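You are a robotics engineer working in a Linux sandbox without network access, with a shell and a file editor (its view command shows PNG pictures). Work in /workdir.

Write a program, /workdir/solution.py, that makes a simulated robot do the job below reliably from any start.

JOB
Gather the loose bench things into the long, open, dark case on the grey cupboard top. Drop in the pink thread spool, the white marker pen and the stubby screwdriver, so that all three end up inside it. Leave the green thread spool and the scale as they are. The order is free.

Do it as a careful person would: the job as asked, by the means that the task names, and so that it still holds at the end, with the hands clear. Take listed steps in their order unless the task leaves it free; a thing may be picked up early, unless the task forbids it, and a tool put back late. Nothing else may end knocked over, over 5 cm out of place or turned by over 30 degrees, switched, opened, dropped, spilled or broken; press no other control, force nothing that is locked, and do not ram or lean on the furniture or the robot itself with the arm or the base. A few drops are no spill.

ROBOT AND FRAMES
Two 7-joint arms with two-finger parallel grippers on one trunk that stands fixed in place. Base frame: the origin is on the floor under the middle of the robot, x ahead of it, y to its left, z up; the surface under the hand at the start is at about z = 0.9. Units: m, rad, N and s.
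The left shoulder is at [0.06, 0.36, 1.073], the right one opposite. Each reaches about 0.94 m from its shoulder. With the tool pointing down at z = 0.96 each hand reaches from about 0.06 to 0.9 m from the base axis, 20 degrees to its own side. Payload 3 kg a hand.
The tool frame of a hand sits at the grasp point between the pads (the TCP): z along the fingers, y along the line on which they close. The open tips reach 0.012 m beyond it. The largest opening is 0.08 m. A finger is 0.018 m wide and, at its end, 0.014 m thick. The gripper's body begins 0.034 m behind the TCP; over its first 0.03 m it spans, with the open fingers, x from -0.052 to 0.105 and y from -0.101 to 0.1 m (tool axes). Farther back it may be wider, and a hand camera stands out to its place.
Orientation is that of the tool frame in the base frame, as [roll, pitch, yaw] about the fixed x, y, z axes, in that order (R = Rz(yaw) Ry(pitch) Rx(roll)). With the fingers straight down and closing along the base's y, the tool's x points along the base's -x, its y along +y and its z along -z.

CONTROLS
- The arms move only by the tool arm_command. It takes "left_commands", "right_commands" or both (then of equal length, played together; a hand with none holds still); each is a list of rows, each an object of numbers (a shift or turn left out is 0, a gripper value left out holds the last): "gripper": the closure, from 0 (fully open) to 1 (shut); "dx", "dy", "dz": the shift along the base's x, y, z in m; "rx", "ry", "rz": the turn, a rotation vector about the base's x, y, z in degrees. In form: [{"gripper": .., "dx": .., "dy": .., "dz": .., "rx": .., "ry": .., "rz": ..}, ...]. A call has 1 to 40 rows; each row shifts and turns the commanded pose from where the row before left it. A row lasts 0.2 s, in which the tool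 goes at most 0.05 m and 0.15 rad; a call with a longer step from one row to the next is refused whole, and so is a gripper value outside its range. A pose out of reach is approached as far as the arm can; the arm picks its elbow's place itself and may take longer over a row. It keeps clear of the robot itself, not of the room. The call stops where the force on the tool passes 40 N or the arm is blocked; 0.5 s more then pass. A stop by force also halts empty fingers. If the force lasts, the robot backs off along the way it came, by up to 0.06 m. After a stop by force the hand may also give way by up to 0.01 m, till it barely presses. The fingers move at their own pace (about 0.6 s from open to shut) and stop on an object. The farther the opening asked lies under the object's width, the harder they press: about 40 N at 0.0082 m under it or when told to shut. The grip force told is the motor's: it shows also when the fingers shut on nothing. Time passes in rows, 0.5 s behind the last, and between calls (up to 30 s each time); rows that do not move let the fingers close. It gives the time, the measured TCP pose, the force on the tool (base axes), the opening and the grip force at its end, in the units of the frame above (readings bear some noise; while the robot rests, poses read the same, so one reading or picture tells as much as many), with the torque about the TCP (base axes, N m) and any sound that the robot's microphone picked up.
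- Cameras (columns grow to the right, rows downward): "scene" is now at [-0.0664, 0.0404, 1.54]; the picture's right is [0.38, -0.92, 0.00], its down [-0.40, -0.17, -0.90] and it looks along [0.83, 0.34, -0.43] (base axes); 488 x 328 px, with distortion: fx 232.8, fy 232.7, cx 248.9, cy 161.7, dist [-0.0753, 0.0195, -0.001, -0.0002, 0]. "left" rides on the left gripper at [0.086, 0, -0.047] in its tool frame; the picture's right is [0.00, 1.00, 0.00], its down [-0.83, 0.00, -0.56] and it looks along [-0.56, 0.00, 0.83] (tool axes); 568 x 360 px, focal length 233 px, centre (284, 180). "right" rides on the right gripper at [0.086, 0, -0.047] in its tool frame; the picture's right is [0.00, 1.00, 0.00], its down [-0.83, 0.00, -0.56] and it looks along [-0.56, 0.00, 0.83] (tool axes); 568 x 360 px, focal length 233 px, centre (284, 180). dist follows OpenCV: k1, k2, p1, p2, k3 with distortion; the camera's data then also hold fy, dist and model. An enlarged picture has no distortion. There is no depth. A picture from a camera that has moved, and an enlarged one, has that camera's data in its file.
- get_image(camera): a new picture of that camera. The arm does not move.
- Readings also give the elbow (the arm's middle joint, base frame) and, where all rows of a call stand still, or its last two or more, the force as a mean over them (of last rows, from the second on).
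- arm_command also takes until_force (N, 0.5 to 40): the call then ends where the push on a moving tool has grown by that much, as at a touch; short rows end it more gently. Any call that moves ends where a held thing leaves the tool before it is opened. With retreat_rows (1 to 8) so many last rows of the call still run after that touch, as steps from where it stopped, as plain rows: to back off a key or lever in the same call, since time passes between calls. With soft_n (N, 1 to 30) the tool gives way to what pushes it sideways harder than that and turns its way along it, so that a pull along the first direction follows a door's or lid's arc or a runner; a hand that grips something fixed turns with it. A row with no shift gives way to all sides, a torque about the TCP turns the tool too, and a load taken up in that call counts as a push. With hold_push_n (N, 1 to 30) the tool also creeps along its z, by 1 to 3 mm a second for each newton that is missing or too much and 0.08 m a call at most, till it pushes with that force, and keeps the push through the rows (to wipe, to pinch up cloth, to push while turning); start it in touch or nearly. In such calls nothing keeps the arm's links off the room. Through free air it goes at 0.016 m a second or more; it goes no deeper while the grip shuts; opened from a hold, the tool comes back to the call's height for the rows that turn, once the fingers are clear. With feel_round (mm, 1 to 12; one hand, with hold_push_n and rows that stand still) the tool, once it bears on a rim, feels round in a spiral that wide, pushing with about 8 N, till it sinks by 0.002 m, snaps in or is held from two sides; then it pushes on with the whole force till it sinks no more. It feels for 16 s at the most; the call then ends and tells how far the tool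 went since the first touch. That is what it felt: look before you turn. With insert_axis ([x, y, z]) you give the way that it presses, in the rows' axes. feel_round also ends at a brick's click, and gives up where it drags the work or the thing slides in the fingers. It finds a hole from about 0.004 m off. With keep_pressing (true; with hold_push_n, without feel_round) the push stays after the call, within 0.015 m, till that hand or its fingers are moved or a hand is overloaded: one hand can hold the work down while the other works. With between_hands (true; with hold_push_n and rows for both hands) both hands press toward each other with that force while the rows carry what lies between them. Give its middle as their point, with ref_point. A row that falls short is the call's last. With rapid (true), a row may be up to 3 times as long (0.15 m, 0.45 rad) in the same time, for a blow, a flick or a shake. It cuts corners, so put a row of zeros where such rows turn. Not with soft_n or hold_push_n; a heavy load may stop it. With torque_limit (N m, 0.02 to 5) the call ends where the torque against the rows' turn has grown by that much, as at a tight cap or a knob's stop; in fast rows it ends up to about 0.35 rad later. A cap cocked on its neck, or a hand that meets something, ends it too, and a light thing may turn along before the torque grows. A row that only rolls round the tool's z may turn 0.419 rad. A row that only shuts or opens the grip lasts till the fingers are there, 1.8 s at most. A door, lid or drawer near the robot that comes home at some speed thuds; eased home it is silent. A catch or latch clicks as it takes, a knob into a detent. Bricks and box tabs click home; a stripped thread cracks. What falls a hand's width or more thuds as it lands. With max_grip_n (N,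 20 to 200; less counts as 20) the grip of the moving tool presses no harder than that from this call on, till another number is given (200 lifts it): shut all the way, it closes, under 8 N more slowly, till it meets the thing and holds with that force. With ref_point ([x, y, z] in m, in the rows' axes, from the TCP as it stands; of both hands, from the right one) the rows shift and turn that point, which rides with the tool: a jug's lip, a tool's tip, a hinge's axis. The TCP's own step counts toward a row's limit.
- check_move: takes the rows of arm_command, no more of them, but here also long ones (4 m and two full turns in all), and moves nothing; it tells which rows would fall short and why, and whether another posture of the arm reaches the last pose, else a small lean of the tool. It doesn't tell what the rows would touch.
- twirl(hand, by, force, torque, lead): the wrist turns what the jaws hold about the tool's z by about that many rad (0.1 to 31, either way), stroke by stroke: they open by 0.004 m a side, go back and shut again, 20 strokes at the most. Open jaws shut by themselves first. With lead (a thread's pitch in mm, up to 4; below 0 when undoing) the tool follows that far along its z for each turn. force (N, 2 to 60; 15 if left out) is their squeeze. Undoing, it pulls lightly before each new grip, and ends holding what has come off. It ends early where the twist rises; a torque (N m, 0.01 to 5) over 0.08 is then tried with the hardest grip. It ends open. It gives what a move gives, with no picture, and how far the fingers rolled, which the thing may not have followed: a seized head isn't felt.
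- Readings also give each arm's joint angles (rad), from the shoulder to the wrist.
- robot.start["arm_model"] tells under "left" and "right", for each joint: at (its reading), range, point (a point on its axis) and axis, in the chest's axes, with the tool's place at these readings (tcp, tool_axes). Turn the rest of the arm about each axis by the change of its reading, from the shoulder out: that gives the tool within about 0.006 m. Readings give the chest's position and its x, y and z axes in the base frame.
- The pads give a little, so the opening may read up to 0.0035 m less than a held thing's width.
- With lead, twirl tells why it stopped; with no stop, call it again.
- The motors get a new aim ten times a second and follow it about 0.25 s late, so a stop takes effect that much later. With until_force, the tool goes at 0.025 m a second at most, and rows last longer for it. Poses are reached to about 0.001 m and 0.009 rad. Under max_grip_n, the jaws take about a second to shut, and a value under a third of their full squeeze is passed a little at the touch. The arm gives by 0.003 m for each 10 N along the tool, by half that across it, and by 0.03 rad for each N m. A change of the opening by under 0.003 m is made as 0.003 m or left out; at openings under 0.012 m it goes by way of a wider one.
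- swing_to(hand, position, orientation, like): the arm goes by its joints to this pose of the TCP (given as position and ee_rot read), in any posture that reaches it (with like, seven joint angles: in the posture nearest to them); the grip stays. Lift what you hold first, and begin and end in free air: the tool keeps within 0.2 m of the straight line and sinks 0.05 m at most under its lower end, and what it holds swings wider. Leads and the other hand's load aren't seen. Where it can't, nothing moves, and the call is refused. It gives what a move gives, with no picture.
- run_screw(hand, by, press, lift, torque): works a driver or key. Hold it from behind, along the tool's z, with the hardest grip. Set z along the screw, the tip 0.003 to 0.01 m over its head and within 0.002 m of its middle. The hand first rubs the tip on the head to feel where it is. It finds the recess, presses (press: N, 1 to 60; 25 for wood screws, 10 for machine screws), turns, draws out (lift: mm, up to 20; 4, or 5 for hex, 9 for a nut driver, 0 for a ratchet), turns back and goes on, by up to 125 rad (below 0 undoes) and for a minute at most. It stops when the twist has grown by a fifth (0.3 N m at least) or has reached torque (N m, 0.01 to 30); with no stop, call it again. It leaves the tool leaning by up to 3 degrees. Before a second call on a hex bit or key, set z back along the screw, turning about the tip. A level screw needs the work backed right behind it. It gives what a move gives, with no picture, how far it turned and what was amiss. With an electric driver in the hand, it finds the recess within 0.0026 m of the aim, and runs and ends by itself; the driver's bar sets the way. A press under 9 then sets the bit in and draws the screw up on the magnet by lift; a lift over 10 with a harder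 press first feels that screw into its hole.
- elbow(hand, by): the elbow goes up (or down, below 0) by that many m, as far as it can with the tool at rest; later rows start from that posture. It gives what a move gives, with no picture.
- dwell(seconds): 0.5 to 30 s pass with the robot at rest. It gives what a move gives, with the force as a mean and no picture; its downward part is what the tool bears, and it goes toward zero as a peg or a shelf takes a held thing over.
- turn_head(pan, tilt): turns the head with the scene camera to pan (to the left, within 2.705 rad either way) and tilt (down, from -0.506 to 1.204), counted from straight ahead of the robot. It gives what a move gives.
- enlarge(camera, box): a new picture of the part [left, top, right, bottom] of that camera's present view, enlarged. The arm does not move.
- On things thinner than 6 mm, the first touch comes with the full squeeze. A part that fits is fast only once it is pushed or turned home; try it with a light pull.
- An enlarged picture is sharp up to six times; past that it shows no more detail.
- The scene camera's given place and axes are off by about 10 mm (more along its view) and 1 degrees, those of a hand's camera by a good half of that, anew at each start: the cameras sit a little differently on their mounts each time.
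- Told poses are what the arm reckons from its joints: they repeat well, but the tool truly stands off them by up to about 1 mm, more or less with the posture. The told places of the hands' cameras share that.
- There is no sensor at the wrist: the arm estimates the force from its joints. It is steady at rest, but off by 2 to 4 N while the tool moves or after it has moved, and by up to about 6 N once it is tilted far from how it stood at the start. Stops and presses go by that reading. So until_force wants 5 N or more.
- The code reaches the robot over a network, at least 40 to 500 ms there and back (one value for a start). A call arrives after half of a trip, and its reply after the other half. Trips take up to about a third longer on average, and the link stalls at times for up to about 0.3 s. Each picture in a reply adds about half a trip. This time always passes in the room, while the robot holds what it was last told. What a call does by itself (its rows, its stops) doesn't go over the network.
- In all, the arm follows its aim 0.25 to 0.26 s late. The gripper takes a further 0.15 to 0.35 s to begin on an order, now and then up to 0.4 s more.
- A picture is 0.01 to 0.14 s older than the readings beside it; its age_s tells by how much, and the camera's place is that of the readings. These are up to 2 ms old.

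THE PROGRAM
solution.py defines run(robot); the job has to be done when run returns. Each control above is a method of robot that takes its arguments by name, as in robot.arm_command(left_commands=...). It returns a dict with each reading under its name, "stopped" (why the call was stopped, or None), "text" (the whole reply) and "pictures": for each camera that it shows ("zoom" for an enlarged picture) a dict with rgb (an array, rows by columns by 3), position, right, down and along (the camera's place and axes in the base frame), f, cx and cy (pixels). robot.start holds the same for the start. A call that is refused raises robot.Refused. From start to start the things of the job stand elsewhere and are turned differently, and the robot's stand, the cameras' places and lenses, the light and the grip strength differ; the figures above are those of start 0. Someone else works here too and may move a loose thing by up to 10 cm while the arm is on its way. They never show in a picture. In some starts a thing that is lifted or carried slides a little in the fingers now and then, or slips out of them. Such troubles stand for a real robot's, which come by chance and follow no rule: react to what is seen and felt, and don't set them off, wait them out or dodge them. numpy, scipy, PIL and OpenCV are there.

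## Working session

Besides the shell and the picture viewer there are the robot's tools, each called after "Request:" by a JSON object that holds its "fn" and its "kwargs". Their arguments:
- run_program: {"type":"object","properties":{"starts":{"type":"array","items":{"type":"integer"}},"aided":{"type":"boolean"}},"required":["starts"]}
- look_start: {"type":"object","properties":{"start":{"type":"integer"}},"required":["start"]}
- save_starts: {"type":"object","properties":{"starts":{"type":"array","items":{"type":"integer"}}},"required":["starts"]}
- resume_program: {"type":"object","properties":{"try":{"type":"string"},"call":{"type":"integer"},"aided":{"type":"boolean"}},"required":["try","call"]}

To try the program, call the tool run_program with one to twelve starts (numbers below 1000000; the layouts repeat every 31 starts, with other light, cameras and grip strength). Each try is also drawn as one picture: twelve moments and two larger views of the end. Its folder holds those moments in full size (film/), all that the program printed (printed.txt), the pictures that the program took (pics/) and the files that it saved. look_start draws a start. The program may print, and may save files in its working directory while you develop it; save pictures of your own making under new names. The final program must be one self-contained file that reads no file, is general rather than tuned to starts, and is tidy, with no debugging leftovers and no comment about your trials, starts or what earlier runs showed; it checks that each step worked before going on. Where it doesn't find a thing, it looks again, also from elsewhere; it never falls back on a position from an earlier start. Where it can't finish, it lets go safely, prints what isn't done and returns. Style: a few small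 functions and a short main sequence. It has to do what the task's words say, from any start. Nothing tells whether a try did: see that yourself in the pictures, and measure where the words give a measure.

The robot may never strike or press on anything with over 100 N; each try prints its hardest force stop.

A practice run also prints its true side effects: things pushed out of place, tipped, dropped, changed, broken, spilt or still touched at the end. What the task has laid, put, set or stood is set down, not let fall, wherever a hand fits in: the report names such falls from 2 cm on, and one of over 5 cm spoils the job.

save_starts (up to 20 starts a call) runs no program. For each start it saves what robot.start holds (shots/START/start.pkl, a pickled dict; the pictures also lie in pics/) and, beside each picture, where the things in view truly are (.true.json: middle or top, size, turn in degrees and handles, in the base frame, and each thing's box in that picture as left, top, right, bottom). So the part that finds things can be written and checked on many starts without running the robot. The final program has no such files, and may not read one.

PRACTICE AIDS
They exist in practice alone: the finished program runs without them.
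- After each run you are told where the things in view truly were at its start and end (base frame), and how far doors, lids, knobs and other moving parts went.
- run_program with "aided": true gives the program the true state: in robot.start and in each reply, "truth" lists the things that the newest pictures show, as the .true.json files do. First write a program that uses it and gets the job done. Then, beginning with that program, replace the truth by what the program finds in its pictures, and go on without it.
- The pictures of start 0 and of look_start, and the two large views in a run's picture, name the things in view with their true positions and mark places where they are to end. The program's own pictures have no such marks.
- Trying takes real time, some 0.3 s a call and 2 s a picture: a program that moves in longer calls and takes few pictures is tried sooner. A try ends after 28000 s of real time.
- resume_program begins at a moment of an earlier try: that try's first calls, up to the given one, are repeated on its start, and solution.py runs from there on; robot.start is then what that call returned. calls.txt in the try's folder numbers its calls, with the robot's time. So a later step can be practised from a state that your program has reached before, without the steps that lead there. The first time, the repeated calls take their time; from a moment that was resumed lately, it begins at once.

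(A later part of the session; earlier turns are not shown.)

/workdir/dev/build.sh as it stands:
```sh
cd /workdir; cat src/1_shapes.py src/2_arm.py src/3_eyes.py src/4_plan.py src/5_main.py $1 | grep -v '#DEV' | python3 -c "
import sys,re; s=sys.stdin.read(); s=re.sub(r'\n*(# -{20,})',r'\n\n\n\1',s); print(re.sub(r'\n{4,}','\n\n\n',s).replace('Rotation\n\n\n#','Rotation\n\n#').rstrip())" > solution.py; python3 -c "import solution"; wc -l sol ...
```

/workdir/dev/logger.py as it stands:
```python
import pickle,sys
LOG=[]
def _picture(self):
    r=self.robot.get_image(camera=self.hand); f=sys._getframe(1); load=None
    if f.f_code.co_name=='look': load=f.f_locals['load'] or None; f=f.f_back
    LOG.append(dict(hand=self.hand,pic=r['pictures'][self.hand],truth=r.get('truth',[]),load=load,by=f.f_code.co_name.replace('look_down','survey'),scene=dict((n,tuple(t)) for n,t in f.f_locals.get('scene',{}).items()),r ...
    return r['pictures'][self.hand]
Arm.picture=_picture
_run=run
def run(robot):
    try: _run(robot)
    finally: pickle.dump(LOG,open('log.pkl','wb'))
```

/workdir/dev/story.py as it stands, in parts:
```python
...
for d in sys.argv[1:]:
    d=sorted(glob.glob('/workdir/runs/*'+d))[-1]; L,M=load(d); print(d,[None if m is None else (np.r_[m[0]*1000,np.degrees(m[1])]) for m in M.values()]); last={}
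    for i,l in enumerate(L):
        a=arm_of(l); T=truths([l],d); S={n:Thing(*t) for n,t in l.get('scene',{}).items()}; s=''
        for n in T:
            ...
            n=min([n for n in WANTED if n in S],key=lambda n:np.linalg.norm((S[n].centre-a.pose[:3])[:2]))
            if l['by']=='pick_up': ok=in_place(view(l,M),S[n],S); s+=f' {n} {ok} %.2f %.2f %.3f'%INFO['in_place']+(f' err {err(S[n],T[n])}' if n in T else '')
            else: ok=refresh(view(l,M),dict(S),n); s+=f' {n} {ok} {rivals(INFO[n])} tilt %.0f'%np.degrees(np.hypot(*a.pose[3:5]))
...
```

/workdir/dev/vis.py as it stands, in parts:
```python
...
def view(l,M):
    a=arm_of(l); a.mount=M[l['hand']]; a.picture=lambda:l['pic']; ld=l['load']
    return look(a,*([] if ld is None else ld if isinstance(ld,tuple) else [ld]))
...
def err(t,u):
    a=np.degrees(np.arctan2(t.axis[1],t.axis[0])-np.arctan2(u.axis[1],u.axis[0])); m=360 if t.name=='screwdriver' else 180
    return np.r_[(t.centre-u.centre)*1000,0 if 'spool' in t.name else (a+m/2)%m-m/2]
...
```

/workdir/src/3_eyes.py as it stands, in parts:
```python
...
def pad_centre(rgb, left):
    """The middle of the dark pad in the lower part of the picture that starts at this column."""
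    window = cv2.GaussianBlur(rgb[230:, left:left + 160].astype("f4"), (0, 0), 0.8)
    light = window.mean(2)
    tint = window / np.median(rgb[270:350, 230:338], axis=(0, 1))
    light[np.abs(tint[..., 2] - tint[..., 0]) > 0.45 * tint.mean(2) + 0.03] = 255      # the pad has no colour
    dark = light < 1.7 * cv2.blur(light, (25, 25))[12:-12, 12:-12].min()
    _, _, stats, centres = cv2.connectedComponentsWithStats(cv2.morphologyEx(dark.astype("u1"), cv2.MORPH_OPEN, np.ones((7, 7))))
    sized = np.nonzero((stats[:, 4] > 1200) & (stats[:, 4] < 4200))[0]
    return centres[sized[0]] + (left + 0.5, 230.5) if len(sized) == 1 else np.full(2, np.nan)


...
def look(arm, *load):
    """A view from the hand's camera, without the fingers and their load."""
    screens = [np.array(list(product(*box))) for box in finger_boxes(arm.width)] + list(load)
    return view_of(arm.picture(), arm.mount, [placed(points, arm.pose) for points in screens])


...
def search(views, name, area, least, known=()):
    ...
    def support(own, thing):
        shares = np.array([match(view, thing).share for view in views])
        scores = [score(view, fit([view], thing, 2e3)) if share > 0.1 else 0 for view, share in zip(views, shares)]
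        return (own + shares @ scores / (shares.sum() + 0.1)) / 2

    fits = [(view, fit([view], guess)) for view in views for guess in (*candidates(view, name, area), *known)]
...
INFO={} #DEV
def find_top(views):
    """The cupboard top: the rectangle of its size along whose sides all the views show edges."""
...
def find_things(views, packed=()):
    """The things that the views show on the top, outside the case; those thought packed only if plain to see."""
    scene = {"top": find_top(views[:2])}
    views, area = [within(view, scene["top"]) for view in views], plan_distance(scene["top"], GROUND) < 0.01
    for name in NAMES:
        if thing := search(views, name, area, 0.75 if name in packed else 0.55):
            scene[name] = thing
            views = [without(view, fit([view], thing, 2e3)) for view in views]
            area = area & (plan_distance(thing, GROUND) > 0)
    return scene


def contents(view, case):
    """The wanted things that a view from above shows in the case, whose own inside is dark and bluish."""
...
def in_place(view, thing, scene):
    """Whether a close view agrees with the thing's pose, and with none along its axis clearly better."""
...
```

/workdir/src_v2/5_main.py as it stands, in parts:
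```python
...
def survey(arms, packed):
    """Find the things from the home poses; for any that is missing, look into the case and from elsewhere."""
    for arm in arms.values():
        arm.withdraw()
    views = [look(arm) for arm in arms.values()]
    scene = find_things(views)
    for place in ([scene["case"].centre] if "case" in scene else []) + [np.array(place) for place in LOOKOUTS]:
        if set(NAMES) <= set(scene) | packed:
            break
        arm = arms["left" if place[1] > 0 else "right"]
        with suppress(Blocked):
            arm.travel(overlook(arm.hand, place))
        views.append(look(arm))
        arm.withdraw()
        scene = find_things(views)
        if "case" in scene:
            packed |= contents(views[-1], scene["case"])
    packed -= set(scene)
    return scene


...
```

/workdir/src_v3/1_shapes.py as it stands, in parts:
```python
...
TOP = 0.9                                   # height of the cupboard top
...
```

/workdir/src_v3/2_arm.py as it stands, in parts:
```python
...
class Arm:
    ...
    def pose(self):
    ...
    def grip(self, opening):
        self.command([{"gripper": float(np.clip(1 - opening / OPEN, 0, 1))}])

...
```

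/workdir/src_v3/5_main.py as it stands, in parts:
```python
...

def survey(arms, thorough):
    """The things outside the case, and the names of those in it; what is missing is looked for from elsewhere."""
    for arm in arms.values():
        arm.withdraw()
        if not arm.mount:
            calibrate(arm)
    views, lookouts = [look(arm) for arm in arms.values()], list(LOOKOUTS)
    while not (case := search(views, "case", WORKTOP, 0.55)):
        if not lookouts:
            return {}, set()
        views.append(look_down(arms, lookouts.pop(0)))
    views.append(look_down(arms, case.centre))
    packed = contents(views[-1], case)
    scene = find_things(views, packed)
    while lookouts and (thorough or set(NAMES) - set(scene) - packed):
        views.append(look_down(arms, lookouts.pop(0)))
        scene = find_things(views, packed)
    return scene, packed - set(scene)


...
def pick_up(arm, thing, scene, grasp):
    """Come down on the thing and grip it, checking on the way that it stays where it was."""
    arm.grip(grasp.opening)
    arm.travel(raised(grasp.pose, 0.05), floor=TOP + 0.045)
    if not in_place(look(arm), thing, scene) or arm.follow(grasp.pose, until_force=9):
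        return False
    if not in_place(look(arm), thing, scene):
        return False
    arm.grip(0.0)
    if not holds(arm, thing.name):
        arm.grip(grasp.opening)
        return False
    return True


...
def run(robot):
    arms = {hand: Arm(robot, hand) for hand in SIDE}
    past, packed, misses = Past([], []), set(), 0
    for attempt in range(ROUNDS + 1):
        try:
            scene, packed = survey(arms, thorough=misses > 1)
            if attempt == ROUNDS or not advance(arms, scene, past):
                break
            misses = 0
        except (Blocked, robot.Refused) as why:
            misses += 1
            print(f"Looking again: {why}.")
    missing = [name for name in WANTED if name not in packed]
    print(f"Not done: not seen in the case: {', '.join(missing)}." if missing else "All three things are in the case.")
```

View /workdir/dev/a.png

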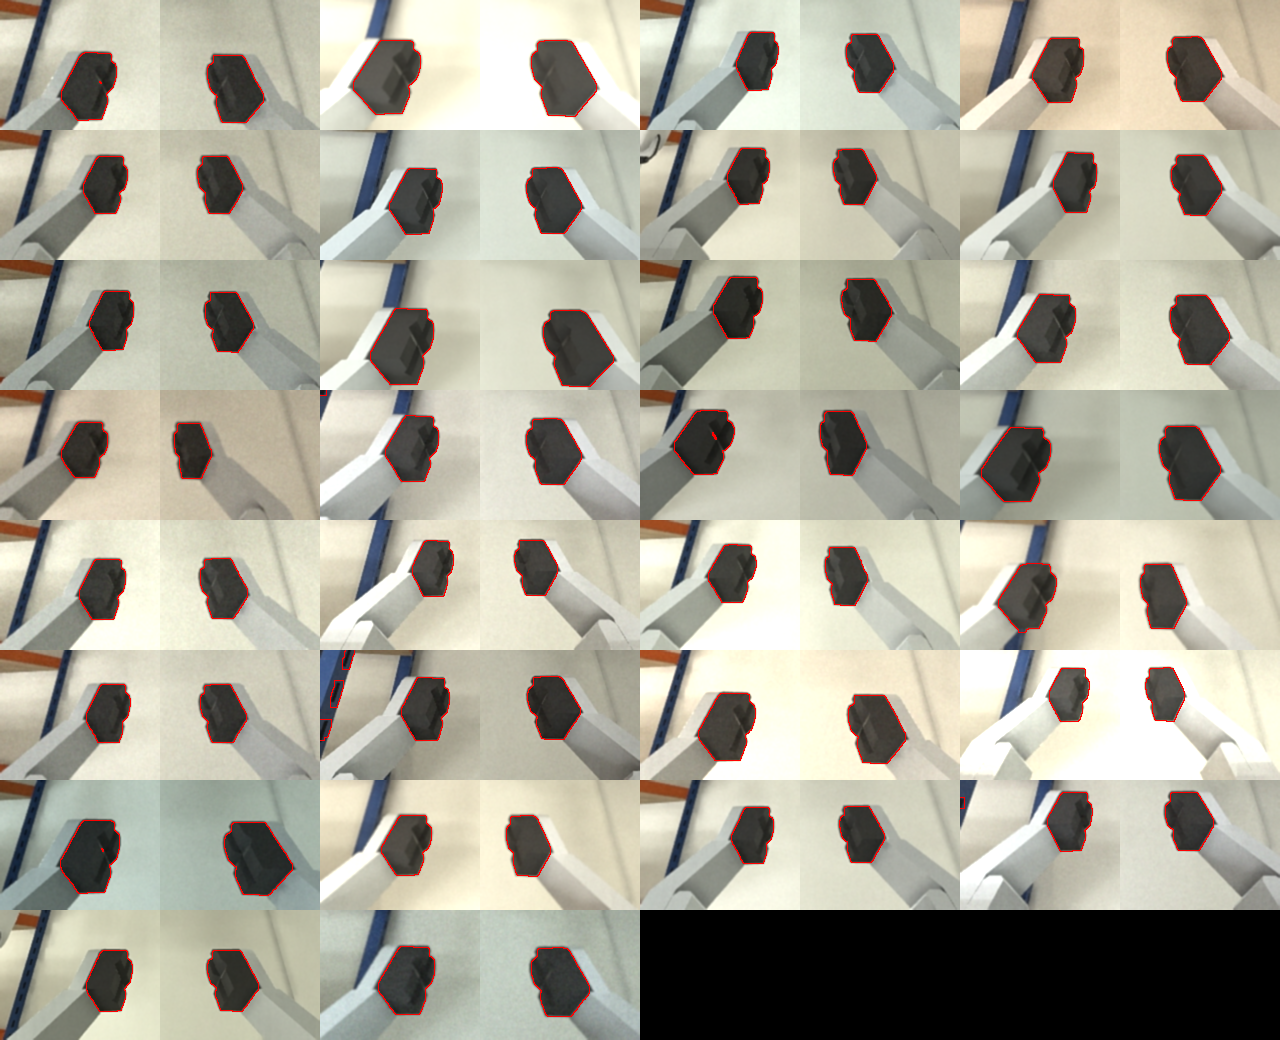

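```bash
cd /workdir && python3 - <<'E'
p='src/3_eyes.py'; s=open(p).read()
s=s.replace("rgb[230:, left:left + 160]","rgb[222:, left:left + 160]").replace("(left + 0.5, 230.5)","(left + 0.5, 222.5)")
s=s.replace("""        return (own + shares @ scores / (shares.sum() + 0.1)) / 2
""","""        return (own + shares @ scores / (shares.sum() + 0.1)) / 2 + sum(0.025 * thing.axis @ old.axis for old in known)
""")
open(p,'w').write(s)
p='dev/story.py'; s=open(p).read()
s=s.replace("; last={}","; last={}; top=find_top([view(l,M) for l in L[:2]])").replace("items()}; s=''","items()}; S['top']=top; s=''")
s=s.replace("""s+=f' {n} {ok} %.2f""","""s+=f' z%.0f {n} {ok} %.2f""").replace("""%.3f'%INFO['in_place']+(f' err {err(S[n],T[n])}'""","""%.3f'%((a.pose[2]-TOP)*1000,*INFO['in_place'])+(f' err {err(S[n],T[n])}'""")
open(p,'w').write(s)
E
cd dev; (python3 story.py start45 start46 start47 start49 start50 start51 start52 > /tmp/s1.txt 2>&1 & python3 story.py start53 start54 start55 start56 start57 start59 start60 start61 > /tmp/s2.txt 2>&1; wait); cat /tmp/s1.txt /tmp/s2.txt | grep -E "runs|MOVED|pick_up.*(False|marker)|approach.*False|drop_in.*False"
```

```text
/workdir/runs/009_start45 [array([-1.1, -6. ,  5.9, -0.6]), array([ 1.5,  2.4, 14.6, -0.2])]
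   6 l drop_in  False 0.45 0.41 0.008 tilt 35 err [-2.3  2.7  0.  -1. ]
   11 l pick_up  z64 marker pen True 0.80 0.82 0.005 err [ 2.7 -2.5  0.  -0.9]
   12 l pick_up  z13 marker pen True 0.43 0.82 0.009 err [ 2.7 -2.5  0.  -0.9]
   17 l pick_up  z64 marker pen True 0.87 0.83 0.005 err [-1.9  0.2  0.  -1.4]
   18 l pick_up  z14 marker pen True 0.83 0.90 0.005 err [-1.9  0.2  0.  -1.4]
/workdir/runs/009_start46 [array([-0.9,  0.8, -5.9,  0. ]), array([-1.5, -1.4,  2.9,  0.2])]
   4 l pick_up  z64 marker pen True 0.85 0.86 0.000 err [-2.1 -0.6  0.   0.1]
   5 l pick_up  z14 marker pen True 0.65 0.84 0.003 err [-2.1 -0.6  0.   0.1]
   18 l pick_up  MOVED pink spool [  2. -54.   0.] z75 pink spool False -0.00 1.00 0.002 err [-1.7 53.5  0.5  0. ]
   25 l drop_in  False 0.76 1.15 0.005 tilt 35 err [1.1 1.6 0.  0.2]
/workdir/runs/009_start47 [array([-4.3, -1.5, -5. , -0.3]), array([-3.4, -1. , 14.4, -0.3])]
   18 r pick_up  z66 marker pen True 0.85 0.82 0.001 err [ 0.3 -1.5  0.   1. ]
   19 r pick_up  z17 marker pen True 0.84 0.86 0.000 err [ 0.3 -1.5  0.   1. ]
/workdir/runs/009_start49 [array([ 9.2, -3.1, -8.9, -0.2]), array([-1.4,  3.3,  4.2, -0.7])]
   4 l pick_up  MOVED marker pen [39. 42.  0.] z64 marker pen False 0.66 1.45 0.016 err [-39.8 -42.9   0.   -3.7]
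   9 l pick_up  z65 marker pen True 0.87 0.82 0.001 err [ 0.7 -1.3  0.  -1. ]
   10 l pick_up  z13 marker pen True 0.63 0.83 0.002 err [ 0.7 -1.3  0.  -1. ]
   19 l pick_up  z64 marker pen True 0.92 0.78 0.002 err [-1.  -1.9  0.  -1. ]
   20 l pick_up  z14 marker pen True 0.87 0.92 0.003 err [-1.  -1.9  0.  -1. ]
   42 l drop_in  False 0.47 0.53 0.021 tilt 35 err [-0.5  2.1  0.  -0.2]
/workdir/runs/010_start50 [array([-0.9, -3.8, -3.2,  0.2]), array([ -1.6,   1.3, -11.2,   0.2])]
   6 l drop_in  False 0.49 0.00 0.007 tilt 35 err [-1.8 -3.   0.  -0.9]
   19 l survey  MOVED marker pen [-75.   2.  -1.]
   23 l pick_up  z64 marker pen True 0.87 0.81 0.001 err [-2.1 -2.5  1.  -1.2]
   24 l pick_up  z14 marker pen True 0.79 0.88 0.001 err [-2.1 -2.5  1.  -1.2]
   25 l survey  MOVED marker pen [21. 10.  1.]
   29 l pick_up  z65 marker pen True 0.86 0.79 0.003 err [-1.3 -1.5  0.  -0.4]
   30 l pick_up  z13 marker pen True 0.75 0.90 0.003 err [-1.3 -1.5  0.  -0.4]
/workdir/runs/010_start51 [array([-2.2, -2.9, -5.9,  0. ]), array([-3.4,  1.7, -0.6,  0.3])]
   4 l pick_up  MOVED marker pen [ 58. -49.   0.] z65 marker pen False 0.17 2.09 0.003 err [-58.1  53.3   0.    0.5]
   9 l pick_up  z64 marker pen True 0.90 0.81 0.003 err [ 0.9  4.2  0.  -0.6]
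   10 l pick_up  z14 marker pen True 0.78 0.96 0.004 err [ 0.9  4.2  0.  -0.6]
   19 l pick_up  z65 marker pen True 0.82 0.86 0.005 err [-1.7 -1.2  0.  -0.8]
   20 l pick_up  z13 marker pen True 0.59 0.93 0.005 err [-1.7 -1.2  0.  -0.8]
   31 l survey  MOVED pink spool [ 72. 137.  -7.]
   41 l survey  MOVED pink spool [3. 6. 0.]
   56 l pick_up  z67 screwdriver False 0.70 0.43 0.013 err [ -3.7  19.2   1.5 -32.7]
   57 l pick_up  z18 screwdriver False 0.64 0.64 0.014 err [ -3.7  19.2   1.5 -32.7]
   70 l pick_up  z65 marker pen True 0.90 0.81 0.004 err [-0.4  4.   0.  -1.6]
   71 l pick_up  z13 marker pen True 0.86 0.90 0.006 err [-0.4  4.   0.  -1.6]
/workdir/runs/010_start52 [array([-4.8,  1.2, 12.3, -0.4]), array([ 5.1, -2.4, -3.2, -0.1])]
   4 l pick_up  MOVED marker pen [ 61. -70.   1.] z64 marker pen False 0.02 3.97 0.001 err [-61.5  69.9  -1.   10. ]
   12 l survey  MOVED case [ 0. -1.  0.]
/workdir/runs/010_start53 [array([-4.2, -4.1, -2.4,  0.1]), array([-1.3,  1.1,  8.1, -0.4])]
   4 l pick_up  z66 marker pen True 0.84 0.80 0.001 err [-3.3  1.5  0.  -0.4]
   5 l pick_up  z14 marker pen True 0.75 0.86 0.001 err [-3.3  1.5  0.  -0.4]
/workdir/runs/010_start54 [array([-5.9, -2.8, -6.9, -0.5]), array([-2. , -1.4,  2.1,  0.3])]
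   4 l pick_up  MOVED pink spool [ 56. -58.   0.] z74 pink spool False -0.04 1.00 0.001 err [-56.2  56.7   0.5   0. ]
   9 l pick_up  z65 marker pen True 0.86 0.78 0.002 err [-0.2 -2.1  0.  -0.5]
   10 l pick_up  z13 marker pen True 0.87 0.90 0.002 err [-0.2 -2.1  0.  -0.5]
/workdir/runs/010_start55 [array([-0.6,  2.7, -9.6, -0.2]), array([-6.7,  2.4, -3.3, -0.7])]
   4 l pick_up  MOVED marker pen [ -8. -50.   0.] z64 marker pen False 0.12 1.59 0.006 err [ 6.7 51.5  0.   3.1]
   5 l survey  MOVED marker pen [ -5. -20.   0.]
   9 l pick_up  z64 marker pen True 0.88 0.77 0.003 err [-0.1  0.7  0.  -0.5]
   10 l pick_up  z13 marker pen True 0.86 0.81 0.004 err [-0.1  0.7  0.  -0.5]
/workdir/runs/010_start56 [array([-1.1,  5.6, -0.4, -0.5]), array([-1.2,  1.7,  7.9, -0.3])]
   11 r pick_up  z64 marker pen True 0.88 0.85 0.001 err [-4.  -0.1  0.   0.2]
   12 r pick_up  z14 marker pen True 0.91 0.91 0.002 err [-4.  -0.1  0.   0.2]
   13 l survey  MOVED marker pen [-6. -9.  0.]
   17 r pick_up  z65 marker pen True 0.89 0.86 0.002 err [-3.4  0.9  0.   0.4]
   18 r pick_up  z15 marker pen True 0.87 0.94 0.002 err [-3.4  0.9  0.   0.4]
   26 l survey  MOVED screwdriver [ 4. 11.  0.]
/workdir/runs/010_start57 [array([ 9.9,  5.7,  3.3, -0.1]), array([ 5.9,  3.3, 13.9,  0.3])]
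   4 l pick_up  z64 marker pen True 0.83 0.82 0.011 err [-12.3  -3.    0.   -0.7]
   5 l pick_up  z14 marker pen True 0.81 0.82 0.011 err [-12.3  -3.    0.   -0.7]
/workdir/runs/010_start59 [array([ 4.2,  0.6, -6.2, -0.7]), array([ 9.5, -3.9,  2.2,  0.1])]
   4 l pick_up  z63 marker pen True 0.82 0.82 0.003 err [ 1.  -3.9  0.  -0.1]
   5 l pick_up  z15 marker pen True 0.79 0.89 0.004 err [ 1.  -3.9  0.  -0.1]
   6 l survey  MOVED marker pen [21. 15.  0.]
   12 l survey  MOVED screwdriver [ 1. -1.  0.]
   34 l pick_up  MOVED marker pen [ 78. -44.   0.] z65 marker pen False 0.43 1.75 0.013 err [-81.4  42.5   0.   -0.6]
   39 l pick_up  z66 marker pen True 0.82 0.79 0.001 err [-0.3 -4.7  0.   0.6]
   40 l pick_up  z14 marker pen True 0.76 0.88 0.003 err [-0.3 -4.7  0.   0.6]
/workdir/runs/010_start60 [array([-0.9, -2. ,  6.9, -0.5]), array([  1.5,   1.5, -14.7,   0.1])]
   17 r pick_up  MOVED pink spool [-54.  59.   0.] z75 pink spool False 0.01 1.00 0.000 err [ 52.  -60.6   0.5   0. ]
   22 l pick_up  z65 marker pen True 0.85 0.87 0.002 err [-4.  -2.5  0.  -0.8]
   23 l pick_up  z16 marker pen True 0.82 0.94 0.002 err [-4.  -2.5  0.  -0.8]
   34 l pick_up  z34 pink spool False -0.22 1.00 0.003 err [-0.2 -0.2  0.5  0. ]
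   45 l survey  MOVED pink spool [-20.  13.   0.]
/workdir/runs/010_start61 [array([-2.7, -0.4, -8.4,  0.3]), array([-3.7,  7.1, -4. ,  0.1])]
   4 l pick_up  z64 marker pen True 0.85 0.81 0.001 err [-2.7 -0.8  0.  -1. ]
   5 l pick_up  z14 marker pen True 0.75 0.81 0.001 err [-2.7 -0.8  0.  -1. ]
```

```bash
cd /workdir && python3 - <<'E'
p='src/5_main.py'; s=open(p).read()
s=s.replace('''def survey(arms, thorough):
    """The things outside the case, and the names of those in it; what is missing is looked for from elsewhere."""''','''def survey(arms, packed, thorough):
    """Find the things on the top and note in packed those in the case; what is missing is looked for from elsewhere."""''')
s=s.replace("            return {}, set()\n","            return {}\n")
s=s.replace("    packed = contents(views[-1], case)\n","    packed |= contents(views[-1], case)\n")
s=s.replace("    return scene, packed - set(scene)\n","    packed -= set(scene)\n    return scene\n")
s=s.replace("scene, packed = survey(arms, thorough=misses > 1)","scene = survey(arms, packed, thorough=misses > 1)")
s=s.replace('''    if not in_place(look(arm), thing, scene):
        return False
    arm.grip(0.0)''','''    if thing.name == "marker pen" and not in_place(look(arm), thing, scene):    # the grip cannot tell where it is held
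        return False
    arm.grip(0.0)''')
open(p,'w').write(s)
p='src/3_eyes.py'; s=open(p).read()
s=s.replace("0.75 if name in packed else 0.55","0.72 if name in packed else 0.58")
open(p,'w').write(s)
E
sh dev/build.sh dev/logger.py; python3 -c "print([(s,s%31) for s in range(62,93)])"
```

```text
1059 solution.py
[(62, 0), (63, 1), (64, 2), (65, 3), (66, 4), (67, 5), (68, 6), (69, 7), (70, 8), (71, 9), (72, 10), (73, 11), (74, 12), (75, 13), (76, 14), (77, 15), (78, 16), (79, 17), (80, 18), (81, 19), (82, 20), (83, 21), (84, 22), (85, 23), (86, 24), (87, 25), (88, 26), (89, 27), (90, 28), (91, 29), (92, 30)]
```

Request:
{"fn": "run_program", "kwargs": {"starts": [52,51,60,57,62,63,64,65,66,67,68,69], "aided": true}}

```text
start 52: the program ran to its end; ended at 236 s after 96 calls; force stops 0; side effects: none; picture: runs/011_start52/film.png
truly, at the start (base frame, m): thread spool middle [0.834, -0.165, 0.921], turned 160.0 degrees; black case of eyelet boxes middle [0.891, 0.056, 0.943], turned -168.0 degrees; marker pen middle [0.798, 0.225, 0.909], turned 12.0 degrees; stubby screwdriver middle [0.636, -0.026, 0.916], turned -123.0 degrees; kitchen scale tare button middle [0.584, -0.335, 0.919], slid to -0.0 (shut 0.0, open 0.002); kitchen scale middle [0.67, -0.28, 0.909], turned -90.0 degrees
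truly, at the end (base frame, m): thread spool middle [0.786, 0.024, 0.925], turned 133.0 degrees; black case of eyelet boxes middle [0.891, 0.056, 0.943], turned -168.0 degrees; marker pen middle [0.816, 0.065, 0.914], turned 24.0 degrees; stubby screwdriver middle [0.906, 0.05, 0.913], turned 28.0 degrees
truly, parts that move: kitchen scale tare button slides from 0 (shut) to 2 (open) mm: -0 at the start, -0 to -0 on the way, -0 at the end; packing cupboard door turns from 0 (shut) to 108 (open) degrees: 0 at the start, 0 to 0 on the way, 0 at the end
Looking again: the pink spool was not taken.
All three things are in the case.

start 51: the program ran to its end; ended at 206 s after 85 calls; force stops 0; side effects: none; picture: runs/011_start51/film.png
truly, at the start (base frame, m): thread spool middle [0.557, -0.06, 0.921], turned 133.0 degrees; black case of eyelet boxes middle [0.938, 0.19, 0.943], turned 97.0 degrees; marker pen middle [0.695, 0.226, 0.909], turned 3.0 degrees; stubby screwdriver middle [0.597, 0.333, 0.916], turned -163.0 degrees; kitchen scale tare button middle [0.634, -0.285, 0.919], slid to -0.0 (shut 0.0, open 0.002); kitchen scale middle [0.72, -0.23, 0.909], turned -90.0 degrees
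truly, at the end (base frame, m): thread spool middle [0.897, 0.258, 0.918], turned 8.0 degrees; black case of eyelet boxes middle [0.939, 0.19, 0.943], turned 97.0 degrees; marker pen middle [0.926, 0.256, 0.913], turned -98.0 degrees; stubby screwdriver middle [0.965, 0.164, 0.913], turned -83.0 degrees
truly, parts that move: kitchen scale tare button slides from 0 (shut) to 2 (open) mm: -0 at the start, -0 to -0 on the way, -0 at the end; packing cupboard door turns from 0 (shut) to 108 (open) degrees: 0 at the start, 0 to 0 on the way, 0 at the end
All three things are in the case.

start 60: the program ran to its end; ended at 253 s after 103 calls; force stops 0; side effects: none; picture: runs/011_start60/film.png
truly, at the start (base frame, m): thread spool middle [0.779, -0.054, 0.921], turned -171.0 degrees; black case of eyelet boxes middle [0.812, 0.172, 0.943], turned 74.0 degrees; marker pen middle [0.673, 0.198, 0.909], turned 96.0 degrees; stubby screwdriver middle [0.531, 0.258, 0.916], turned -154.0 degrees; kitchen scale tare button middle [0.584, -0.335, 0.919], slid to -0.0 (shut 0.0, open 0.002); kitchen scale middle [0.67, -0.28, 0.909], turned -90.0 degrees
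truly, at the end (base frame, m): thread spool middle [0.79, 0.096, 0.918], turned -71.0 degrees; black case of eyelet boxes middle [0.813, 0.172, 0.943], turned 74.0 degrees; marker pen middle [0.802, 0.236, 0.914], turned -111.0 degrees; stubby screwdriver middle [0.848, 0.166, 0.918], turned 50.0 degrees
truly, parts that move: kitchen scale tare button slides from 0 (shut) to 2 (open) mm: -0 at the start, -0 to -0 on the way, -0 at the end
Looking again: the left arm fell short: stopped in row 6 (left hand): the held thing left the tool; the commanded pose is now the measured one.
All three things are in the case.

start 57: the program ran to its end; ended at 191 s after 80 calls; force stops 0; side effects: none; picture: runs/011_start57/film.png
truly, at the start (base frame, m): thread spool middle [0.695, 0.053, 0.921], turned 104.0 degrees; black case of eyelet boxes middle [0.903, 0.151, 0.943], turned 156.0 degrees; marker pen middle [0.562, 0.017, 0.909], turned -45.0 degrees; stubby screwdriver middle [0.653, 0.239, 0.916], turned -134.0 degrees; kitchen scale middle [0.67, -0.28, 0.909], turned -90.0 degrees; kitchen scale tare button middle [0.584, -0.335, 0.919], slid to -0.0 (shut 0.0, open 0.002)
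truly, at the end (base frame, m): thread spool middle [0.912, 0.144, 0.918], turned -123.0 degrees; black case of eyelet boxes middle [0.903, 0.151, 0.943], turned 156.0 degrees; marker pen middle [0.832, 0.142, 0.912], turned -23.0 degrees; stubby screwdriver middle [0.822, 0.222, 0.916], turned 144.0 degrees
truly, parts that move: kitchen scale tare button slides from 0 (shut) to 2 (open) mm: -0 at the start, -0 to -0 on the way, -0 at the end; packing cupboard door turns from 0 (shut) to 108 (open) degrees: 0 at the start, 0 to 0 on the way, 0 at the end
All three things are in the case.

start 62: the program ran to its end; ended at 249 s after 95 calls; force stops 0; side effects: none; picture: runs/011_start62/film.png
truly, at the start (base frame, m): thread spool middle [0.608, 0.0, 0.921], turned -39.0 degrees; black case of eyelet boxes middle [0.942, 0.127, 0.943], turned 123.0 degrees; marker pen middle [0.684, 0.297, 0.909], turned 140.0 degrees; stubby screwdriver middle [0.769, 0.044, 0.916], turned 72.0 degrees; kitchen scale tare button middle [0.634, -0.285, 0.919], slid to -0.0 (shut 0.0, open 0.002); kitchen scale middle [0.72, -0.23, 0.909], turned -90.0 degrees
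truly, at the end (base frame, m): thread spool middle [0.861, 0.203, 0.918], turned -177.0 degrees; black case of eyelet boxes middle [0.941, 0.127, 0.943], turned 124.0 degrees; marker pen middle [0.943, 0.186, 0.912], turned 122.0 degrees; stubby screwdriver middle [0.911, 0.123, 0.918], turned -81.0 degrees
truly, parts that move: kitchen scale tare button slides from 0 (shut) to 2 (open) mm: -0 at the start, -0 to -0 on the way, -0 at the end; packing cupboard door turns from 0 (shut) to 108 (open) degrees: 0 at the start, 0 to 0 on the way, 0 at the end
Looking again: the pink spool was not taken.
All three things are in the case.

start 63: the program ran to its end; ended at 189 s after 80 calls; force stops 0; side effects: none; picture: runs/011_start63/film.png
truly, at the start (base frame, m): thread spool middle [0.696, 0.02, 0.921], turned -121.0 degrees; black case of eyelet boxes middle [0.965, 0.132, 0.943], turned 79.0 degrees; marker pen middle [0.544, 0.25, 0.909], turned -171.0 degrees; stubby screwdriver middle [0.772, 0.209, 0.916], turned -73.0 degrees; kitchen scale tare button middle [0.584, -0.285, 0.919], slid to -0.0 (shut 0.0, open 0.002); kitchen scale middle [0.67, -0.23, 0.909], turned -90.0 degrees
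truly, at the end (base frame, m): thread spool middle [1.018, 0.238, 0.918], turned -2.0 degrees; black case of eyelet boxes middle [0.967, 0.132, 0.943], turned 80.0 degrees; marker pen middle [0.977, 0.146, 0.913], turned 49.0 degrees; stubby screwdriver middle [0.954, 0.063, 0.917], turned -129.0 degrees
truly, parts that move: kitchen scale tare button slides from 0 (shut) to 2 (open) mm: -0 at the start, -0 to -0 on the way, -0 at the end
All three things are in the case.

start 64: the program ran to its end; ended at 210 s after 81 calls; force stops 0; side effects: none; picture: runs/011_start64/film.png
truly, at the start (base frame, m): thread spool middle [0.584, -0.175, 0.921], turned -13.0 degrees; black case of eyelet boxes middle [0.915, 0.119, 0.943], turned 127.0 degrees; marker pen middle [0.697, 0.073, 0.909], turned -154.0 degrees; stubby screwdriver middle [0.656, 0.197, 0.916], turned 92.0 degrees
truly, at the end (base frame, m): thread spool middle [0.912, 0.085, 0.918], turned -83.0 degrees; black case of eyelet boxes middle [0.915, 0.119, 0.943], turned 127.0 degrees; marker pen middle [0.872, 0.158, 0.913], turned 136.0 degrees; stubby screwdriver middle [0.883, 0.164, 0.924], turned -124.0 degrees
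truly, parts that move: kitchen scale tare button slides from 0 (shut) to 2 (open) mm: -0 at the start, -0 to -0 on the way, -0 at the end; packing cupboard door turns from 0 (shut) to 108 (open) degrees: 0 at the start, 0 to 0 on the way, 0 at the end
All three things are in the case.

start 65: the program ran to its end; ended at 194 s after 83 calls; force stops 0; side effects: none; picture: runs/011_start65/film.png
truly, at the start (base frame, m): thread spool middle [0.518, 0.194, 0.921], turned -158.0 degrees; black case of eyelet boxes middle [0.848, 0.19, 0.943], turned 87.0 degrees; marker pen middle [0.663, 0.172, 0.909], turned -163.0 degrees; stubby screwdriver middle [0.535, 0.307, 0.916], turned 157.0 degrees; kitchen scale tare button middle [0.584, -0.285, 0.919], slid to -0.0 (shut 0.0, open 0.002)
truly, at the end (base frame, m): thread spool middle [0.867, 0.125, 0.918], turned -6.0 degrees; black case of eyelet boxes middle [0.848, 0.19, 0.943], turned 87.0 degrees; marker pen middle [0.861, 0.197, 0.912], turned -116.0 degrees; stubby screwdriver middle [0.817, 0.28, 0.914], turned 98.0 degrees
truly, parts that move: kitchen scale tare button slides from 0 (shut) to 2 (open) mm: -0 at the start, -0 to -0 on the way, -0 at the end
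All three things are in the case.

start 66: the program ran to its end; ended at 253 s after 101 calls; force stops 0; side effects: none; picture: runs/011_start66/film.png
truly, at the start (base frame, m): thread spool middle [0.867, -0.214, 0.921], turned -58.0 degrees; black case of eyelet boxes middle [0.98, 0.165, 0.943], turned -163.0 degrees; marker pen middle [0.634, 0.127, 0.909], turned -126.0 degrees; stubby screwdriver middle [0.716, -0.067, 0.916], turned -162.0 degrees; kitchen scale tare button middle [0.634, -0.385, 0.919], slid to -0.0 (shut 0.0, open 0.002); kitchen scale middle [0.72, -0.33, 0.909], turned -90.0 degrees
truly, at the end (base frame, m): thread spool middle [0.956, 0.135, 0.918], turned -59.0 degrees; black case of eyelet boxes middle [0.98, 0.165, 0.943], turned -163.0 degrees; marker pen middle [0.936, 0.15, 0.914], turned -147.0 degrees; stubby screwdriver middle [0.896, 0.159, 0.92], turned 39.0 degrees
truly, parts that move: kitchen scale tare button slides from 0 (shut) to 2 (open) mm: -0 at the start, -0 to -0 on the way, -0 at the end; packing cupboard door turns from 0 (shut) to 108 (open) degrees: 0 at the start, 0 to 0 on the way, 0 at the end
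Looking again: the right arm cannot bring the pink spool to the case.
All three things are in the case.

start 67: the program ran to its end; ended at 202 s after 80 calls; force stops 0; side effects: none; picture: runs/011_start67/film.png
truly, at the start (base frame, m): thread spool middle [0.557, -0.021, 0.921], turned -143.0 degrees; black case of eyelet boxes middle [0.832, 0.113, 0.943], turned -93.0 degrees; marker pen middle [0.643, -0.078, 0.909], turned 92.0 degrees; stubby screwdriver middle [0.563, 0.182, 0.916], turned 129.0 degrees; kitchen scale middle [0.67, -0.28, 0.909], turned -90.0 degrees; kitchen scale tare button middle [0.584, -0.335, 0.919], slid to -0.0 (shut 0.0, open 0.002); thread spool middle [0.86, -0.234, 0.921], turned 0.0 degrees
truly, at the end (base frame, m): thread spool middle [0.834, 0.235, 0.925], turned 92.0 degrees; black case of eyelet boxes middle [0.832, 0.113, 0.943], turned -93.0 degrees; marker pen middle [0.852, 0.116, 0.912], turned -82.0 degrees; stubby screwdriver middle [0.795, 0.026, 0.915], turned -96.0 degrees
truly, parts that move: kitchen scale tare button slides from 0 (shut) to 2 (open) mm: -0 at the start, -0 to -0 on the way, -0 at the end; packing cupboard door turns from 0 (shut) to 108 (open) degrees: 0 at the start, 0 to 0 on the way, 0 at the end
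All three things are in the case.

start 68: the program ran to its end; ended at 261 s after 105 calls; force stops 0; side effects: none; picture: runs/011_start68/film.png
truly, at the start (base frame, m): thread spool middle [0.528, 0.1, 0.921], turned -39.0 degrees; black case of eyelet boxes middle [0.868, 0.124, 0.943], turned -135.0 degrees; marker pen middle [0.65, 0.142, 0.909], turned -63.0 degrees; stubby screwdriver middle [0.668, 0.32, 0.916], turned -110.0 degrees; kitchen scale middle [0.67, -0.23, 0.909], turned -90.0 degrees; kitchen scale tare button middle [0.584, -0.285, 0.919], slid to -0.0 (shut 0.0, open 0.002)
truly, at the end (base frame, m): thread spool middle [0.924, 0.146, 0.918], turned -179.0 degrees; black case of eyelet boxes middle [0.868, 0.124, 0.943], turned -135.0 degrees; marker pen middle [0.811, 0.116, 0.913], turned 47.0 degrees; stubby screwdriver middle [0.839, 0.061, 0.916], turned 55.0 degrees
truly, parts that move: kitchen scale tare button slides from 0 (shut) to 2 (open) mm: -0 at the start, -0 to -0 on the way, -0 at the end; packing cupboard door turns from 0 (shut) to 108 (open) degrees: 0 at the start, 0 to 0 on the way, 0 at the end
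Looking again: the case is not where it was.
All three things are in the case.

start 69: the program ran to its end; ended at 842 s after 224 calls; force stops 0; side effects: none; picture: runs/011_start69/film.png
truly, at the start (base frame, m): thread spool middle [0.907, -0.193, 0.921], turned 90.0 degrees; black case of eyelet boxes middle [0.893, -0.095, 0.943], turned 175.0 degrees; marker pen middle [0.595, -0.045, 0.909], turned -84.0 degrees; stubby screwdriver middle [0.712, 0.251, 0.916], turned 50.0 degrees; kitchen scale tare button middle [0.584, -0.335, 0.919], slid to -0.0 (shut 0.0, open 0.002); kitchen scale middle [0.67, -0.28, 0.909], turned -90.0 degrees
truly, at the end (base frame, m): thread spool middle [0.907, -0.193, 0.921], turned 90.0 degrees; black case of eyelet boxes middle [0.893, -0.095, 0.943], turned 175.0 degrees; marker pen middle [0.837, -0.089, 0.913], turned -20.0 degrees; stubby screwdriver middle [0.823, -0.11, 0.921], turned 10.0 degrees
truly, parts that move: kitchen scale tare button slides from 0 (shut) to 2 (open) mm: -0 at the start, -0 to -0 on the way, -0 at the end; packing cupboard door turns from 0 (shut) to 108 (open) degrees: 0 at the start, 0 to 0 on the way, 0 at the end
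Looking again: the marker pen was not taken.
Looking again: the pink spool was not taken.
Looking again: the pink spool was not taken.
Not done: not seen in the case: pink spool.
```

```bash
cd /workdir/dev; (python3 story.py 011_start69 > /tmp/s1.txt 2>&1 & python3 story.py 011_start68 011_start52 011_start62 > /tmp/s2.txt 2>&1; wait); cat /tmp/s1.txt /tmp/s2.txt
```

```text
/workdir/runs/011_start69 [array([-2.7,  1.5,  8.6, -0.4]), array([ -1. ,  -2.3, -12.5,   0.4])]
   3 r approach  marker pen True [0.84] tilt 0
   4 r pick_up  MOVED marker pen [53. 30.  0.] z64 marker pen False 0.04 4.58 0.002 err [-52.4 -32.8   0.  -17.5]
   8 r approach  marker pen True [0.85] tilt 0
   9 r pick_up  z65 marker pen True 0.84 0.77 0.001 err [-1.9  0.9  0.  -1.3]
   10 r pick_up  z13 marker pen True 0.78 0.84 0.001 err [-1.9  0.9  0.  -1.3]
   11 r drop_in  True 0.75 0.89 0.009 tilt 20 err [-1.2  1.   0.  -0.5]
   15 l approach  screwdriver True [0.84] tilt 0
   16 l pick_up  z67 screwdriver True 0.85 0.44 0.001 err [-0.2 -0.7 -4.1 -0.9]
   17 l drop_in  True 0.88 0.81 0.011 tilt 28 err [-0.8  0.5  0.  -0.6]
   21 r approach  pink spool True [0.76] tilt 40
   25 r push_free  pink spool True [0.76] tilt 44
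   29 r push_free  pink spool True [0.77] tilt 44
   33 r push_free  pink spool True [0.77] tilt 44
   37 r push_free  pink spool True [0.78] tilt 44
   41 r push_free  pink spool True [0.75] tilt 44
   45 r push_free  pink spool True [0.77] tilt 44
   49 r push_free  pink spool True [0.76] tilt 44
   53 r push_free  pink spool True [0.77] tilt 44
   57 r approach  pink spool True [0.83] tilt 24
   61 r push_free  pink spool True [0.75] tilt 44
   65 r push_free  pink spool True [0.76] tilt 44
   69 r push_free  pink spool True [0.77] tilt 44
   73 r push_free  pink spool True [0.75] tilt 44
   77 r push_free  pink spool True [0.76] tilt 44
/workdir/runs/011_start68 [array([1. , 2. , 7.5, 0.1]), array([-2.4,  4.4,  9.9,  0.4])]
   3 l approach  marker pen True [0.84] tilt 6
   4 l pick_up  z64 marker pen True 0.83 0.80 0.002 err [-1.5  0.8  0.  -1.5]
   5 l pick_up  z14 marker pen True 0.76 0.90 0.001 err [-1.5  0.8  0.  -1.5]
   6 l drop_in  False 0.85 1.10 0.004 tilt 20 err [-0.9 -2.1  0.  -0. ]
   7 l drop_in  True 0.94 0.72 0.003 tilt 29 err [-0.9 -2.1  0.  -0. ]
   11 l approach  marker pen True [0.85] tilt 0
   12 l pick_up  z65 marker pen True 0.84 0.82 0.000 err [-2.9 -0.7  0.  -1.3]
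   13 l pick_up  z14 marker pen True 0.84 0.95 0.003 err [-2.9 -0.7  0.  -1.3]
   14 l drop_in  True 0.90 1.04 0.005 tilt 20 err [ 0.6 -1.4  0.  -0.2]
   18 l approach  pink spool True [0.85] tilt 0
   19 l pick_up  z74 pink spool True 0.83 1.00 0.000 err [-1.3 -0.4  0.5  0. ]
   20 l drop_in  True 0.87 0.71 0.012 tilt 28 err [-0.2 -1.5  0.  -0.2]
   24 l approach  screwdriver True [0.81] tilt 0
   25 l pick_up  z67 screwdriver True 0.76 0.47 0.003 err [ 2.1  6.3  1.5 -1.8]
   26 l drop_in  True 0.90 0.71 0.007 tilt 20 err [-0.3 -1.9  0.  -0.1]
/workdir/runs/011_start52 [array([-4.8,  1.2, 12.3, -0.4]), array([ 5.1, -2.4, -3.2, -0.1])]
   3 l approach  marker pen True [0.89] tilt 0
   4 l pick_up  z63 marker pen True 0.91 0.83 0.001 err [ 0.  -0.1  0.  -1. ]
   5 l pick_up  z15 marker pen True 0.90 0.95 0.001 err [ 0.  -0.1  0.  -1. ]
   6 l drop_in  True 0.89 1.03 0.003 tilt 20 err [-0.  -0.4  0.   0.8]
   10 r approach  pink spool True [0.88] tilt 8
   11 r pick_up  MOVED pink spool [-17.  54.   0.] z74 pink spool False 0.03 1.00 0.002 err [ 15.6 -55.2   0.5   0. ]
   15 l approach  screwdriver True [0.85] tilt 0
   16 l pick_up  z67 screwdriver True 0.86 0.48 0.002 err [ 0.4  0.1 -4.1 -2. ]
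   17 l drop_in  True 0.93 1.00 0.002 tilt 28 err [-0.1  0.   0.   0.7]
   21 r approach  pink spool True [0.9] tilt 8
   22 r pick_up  z75 pink spool True 0.91 1.00 0.001 err [-0.7 -0.2  0.5  0. ]
   23 r drop_in  True 0.90 0.74 0.007 tilt 20 err [-1.5 -0.5  0.   0.9]
/workdir/runs/011_start62 [array([-2.8, -0.6, -6.5, -0.1]), array([-1. , -1.3, -6. , -0.5])]
   3 l approach  marker pen True [0.85] tilt 0
   4 l pick_up  z64 marker pen True 0.85 0.81 0.001 err [-2.  -1.9  0.   0.8]
   5 l pick_up  z14 marker pen True 0.83 0.84 0.001 err [-2.  -1.9  0.   0.8]
   6 l drop_in  True 0.93 0.93 0.005 tilt 35 err [0.8 0.1 0.  0.5]
   10 l approach  pink spool True [0.86] tilt 0
   11 l pick_up  MOVED pink spool [44. 27.  0.] z73 pink spool False 0.01 1.00 0.002 err [-44.  -26.9   0.5   0. ]
   15 l approach  pink spool True [0.88] tilt 0
   16 l pick_up  z74 pink spool True 0.87 1.00 0.000 err [0.5 0.4 0.5 0. ]
   17 l drop_in  True 0.82 0.72 0.011 tilt 28 err [ 0.5 -0.2  0.   0.7]
   21 l approach  screwdriver True [0.85] tilt 6
   22 l pick_up  z68 screwdriver True 0.86 0.48 0.002 err [ 1.9 -0.8 -4.1 -2.7]
   23 l drop_in  True 0.91 1.04 0.009 tilt 35 err [ 0.5 -0.   0.   0.6]
   24 l survey  MOVED case [-1.  0.  0.]
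```

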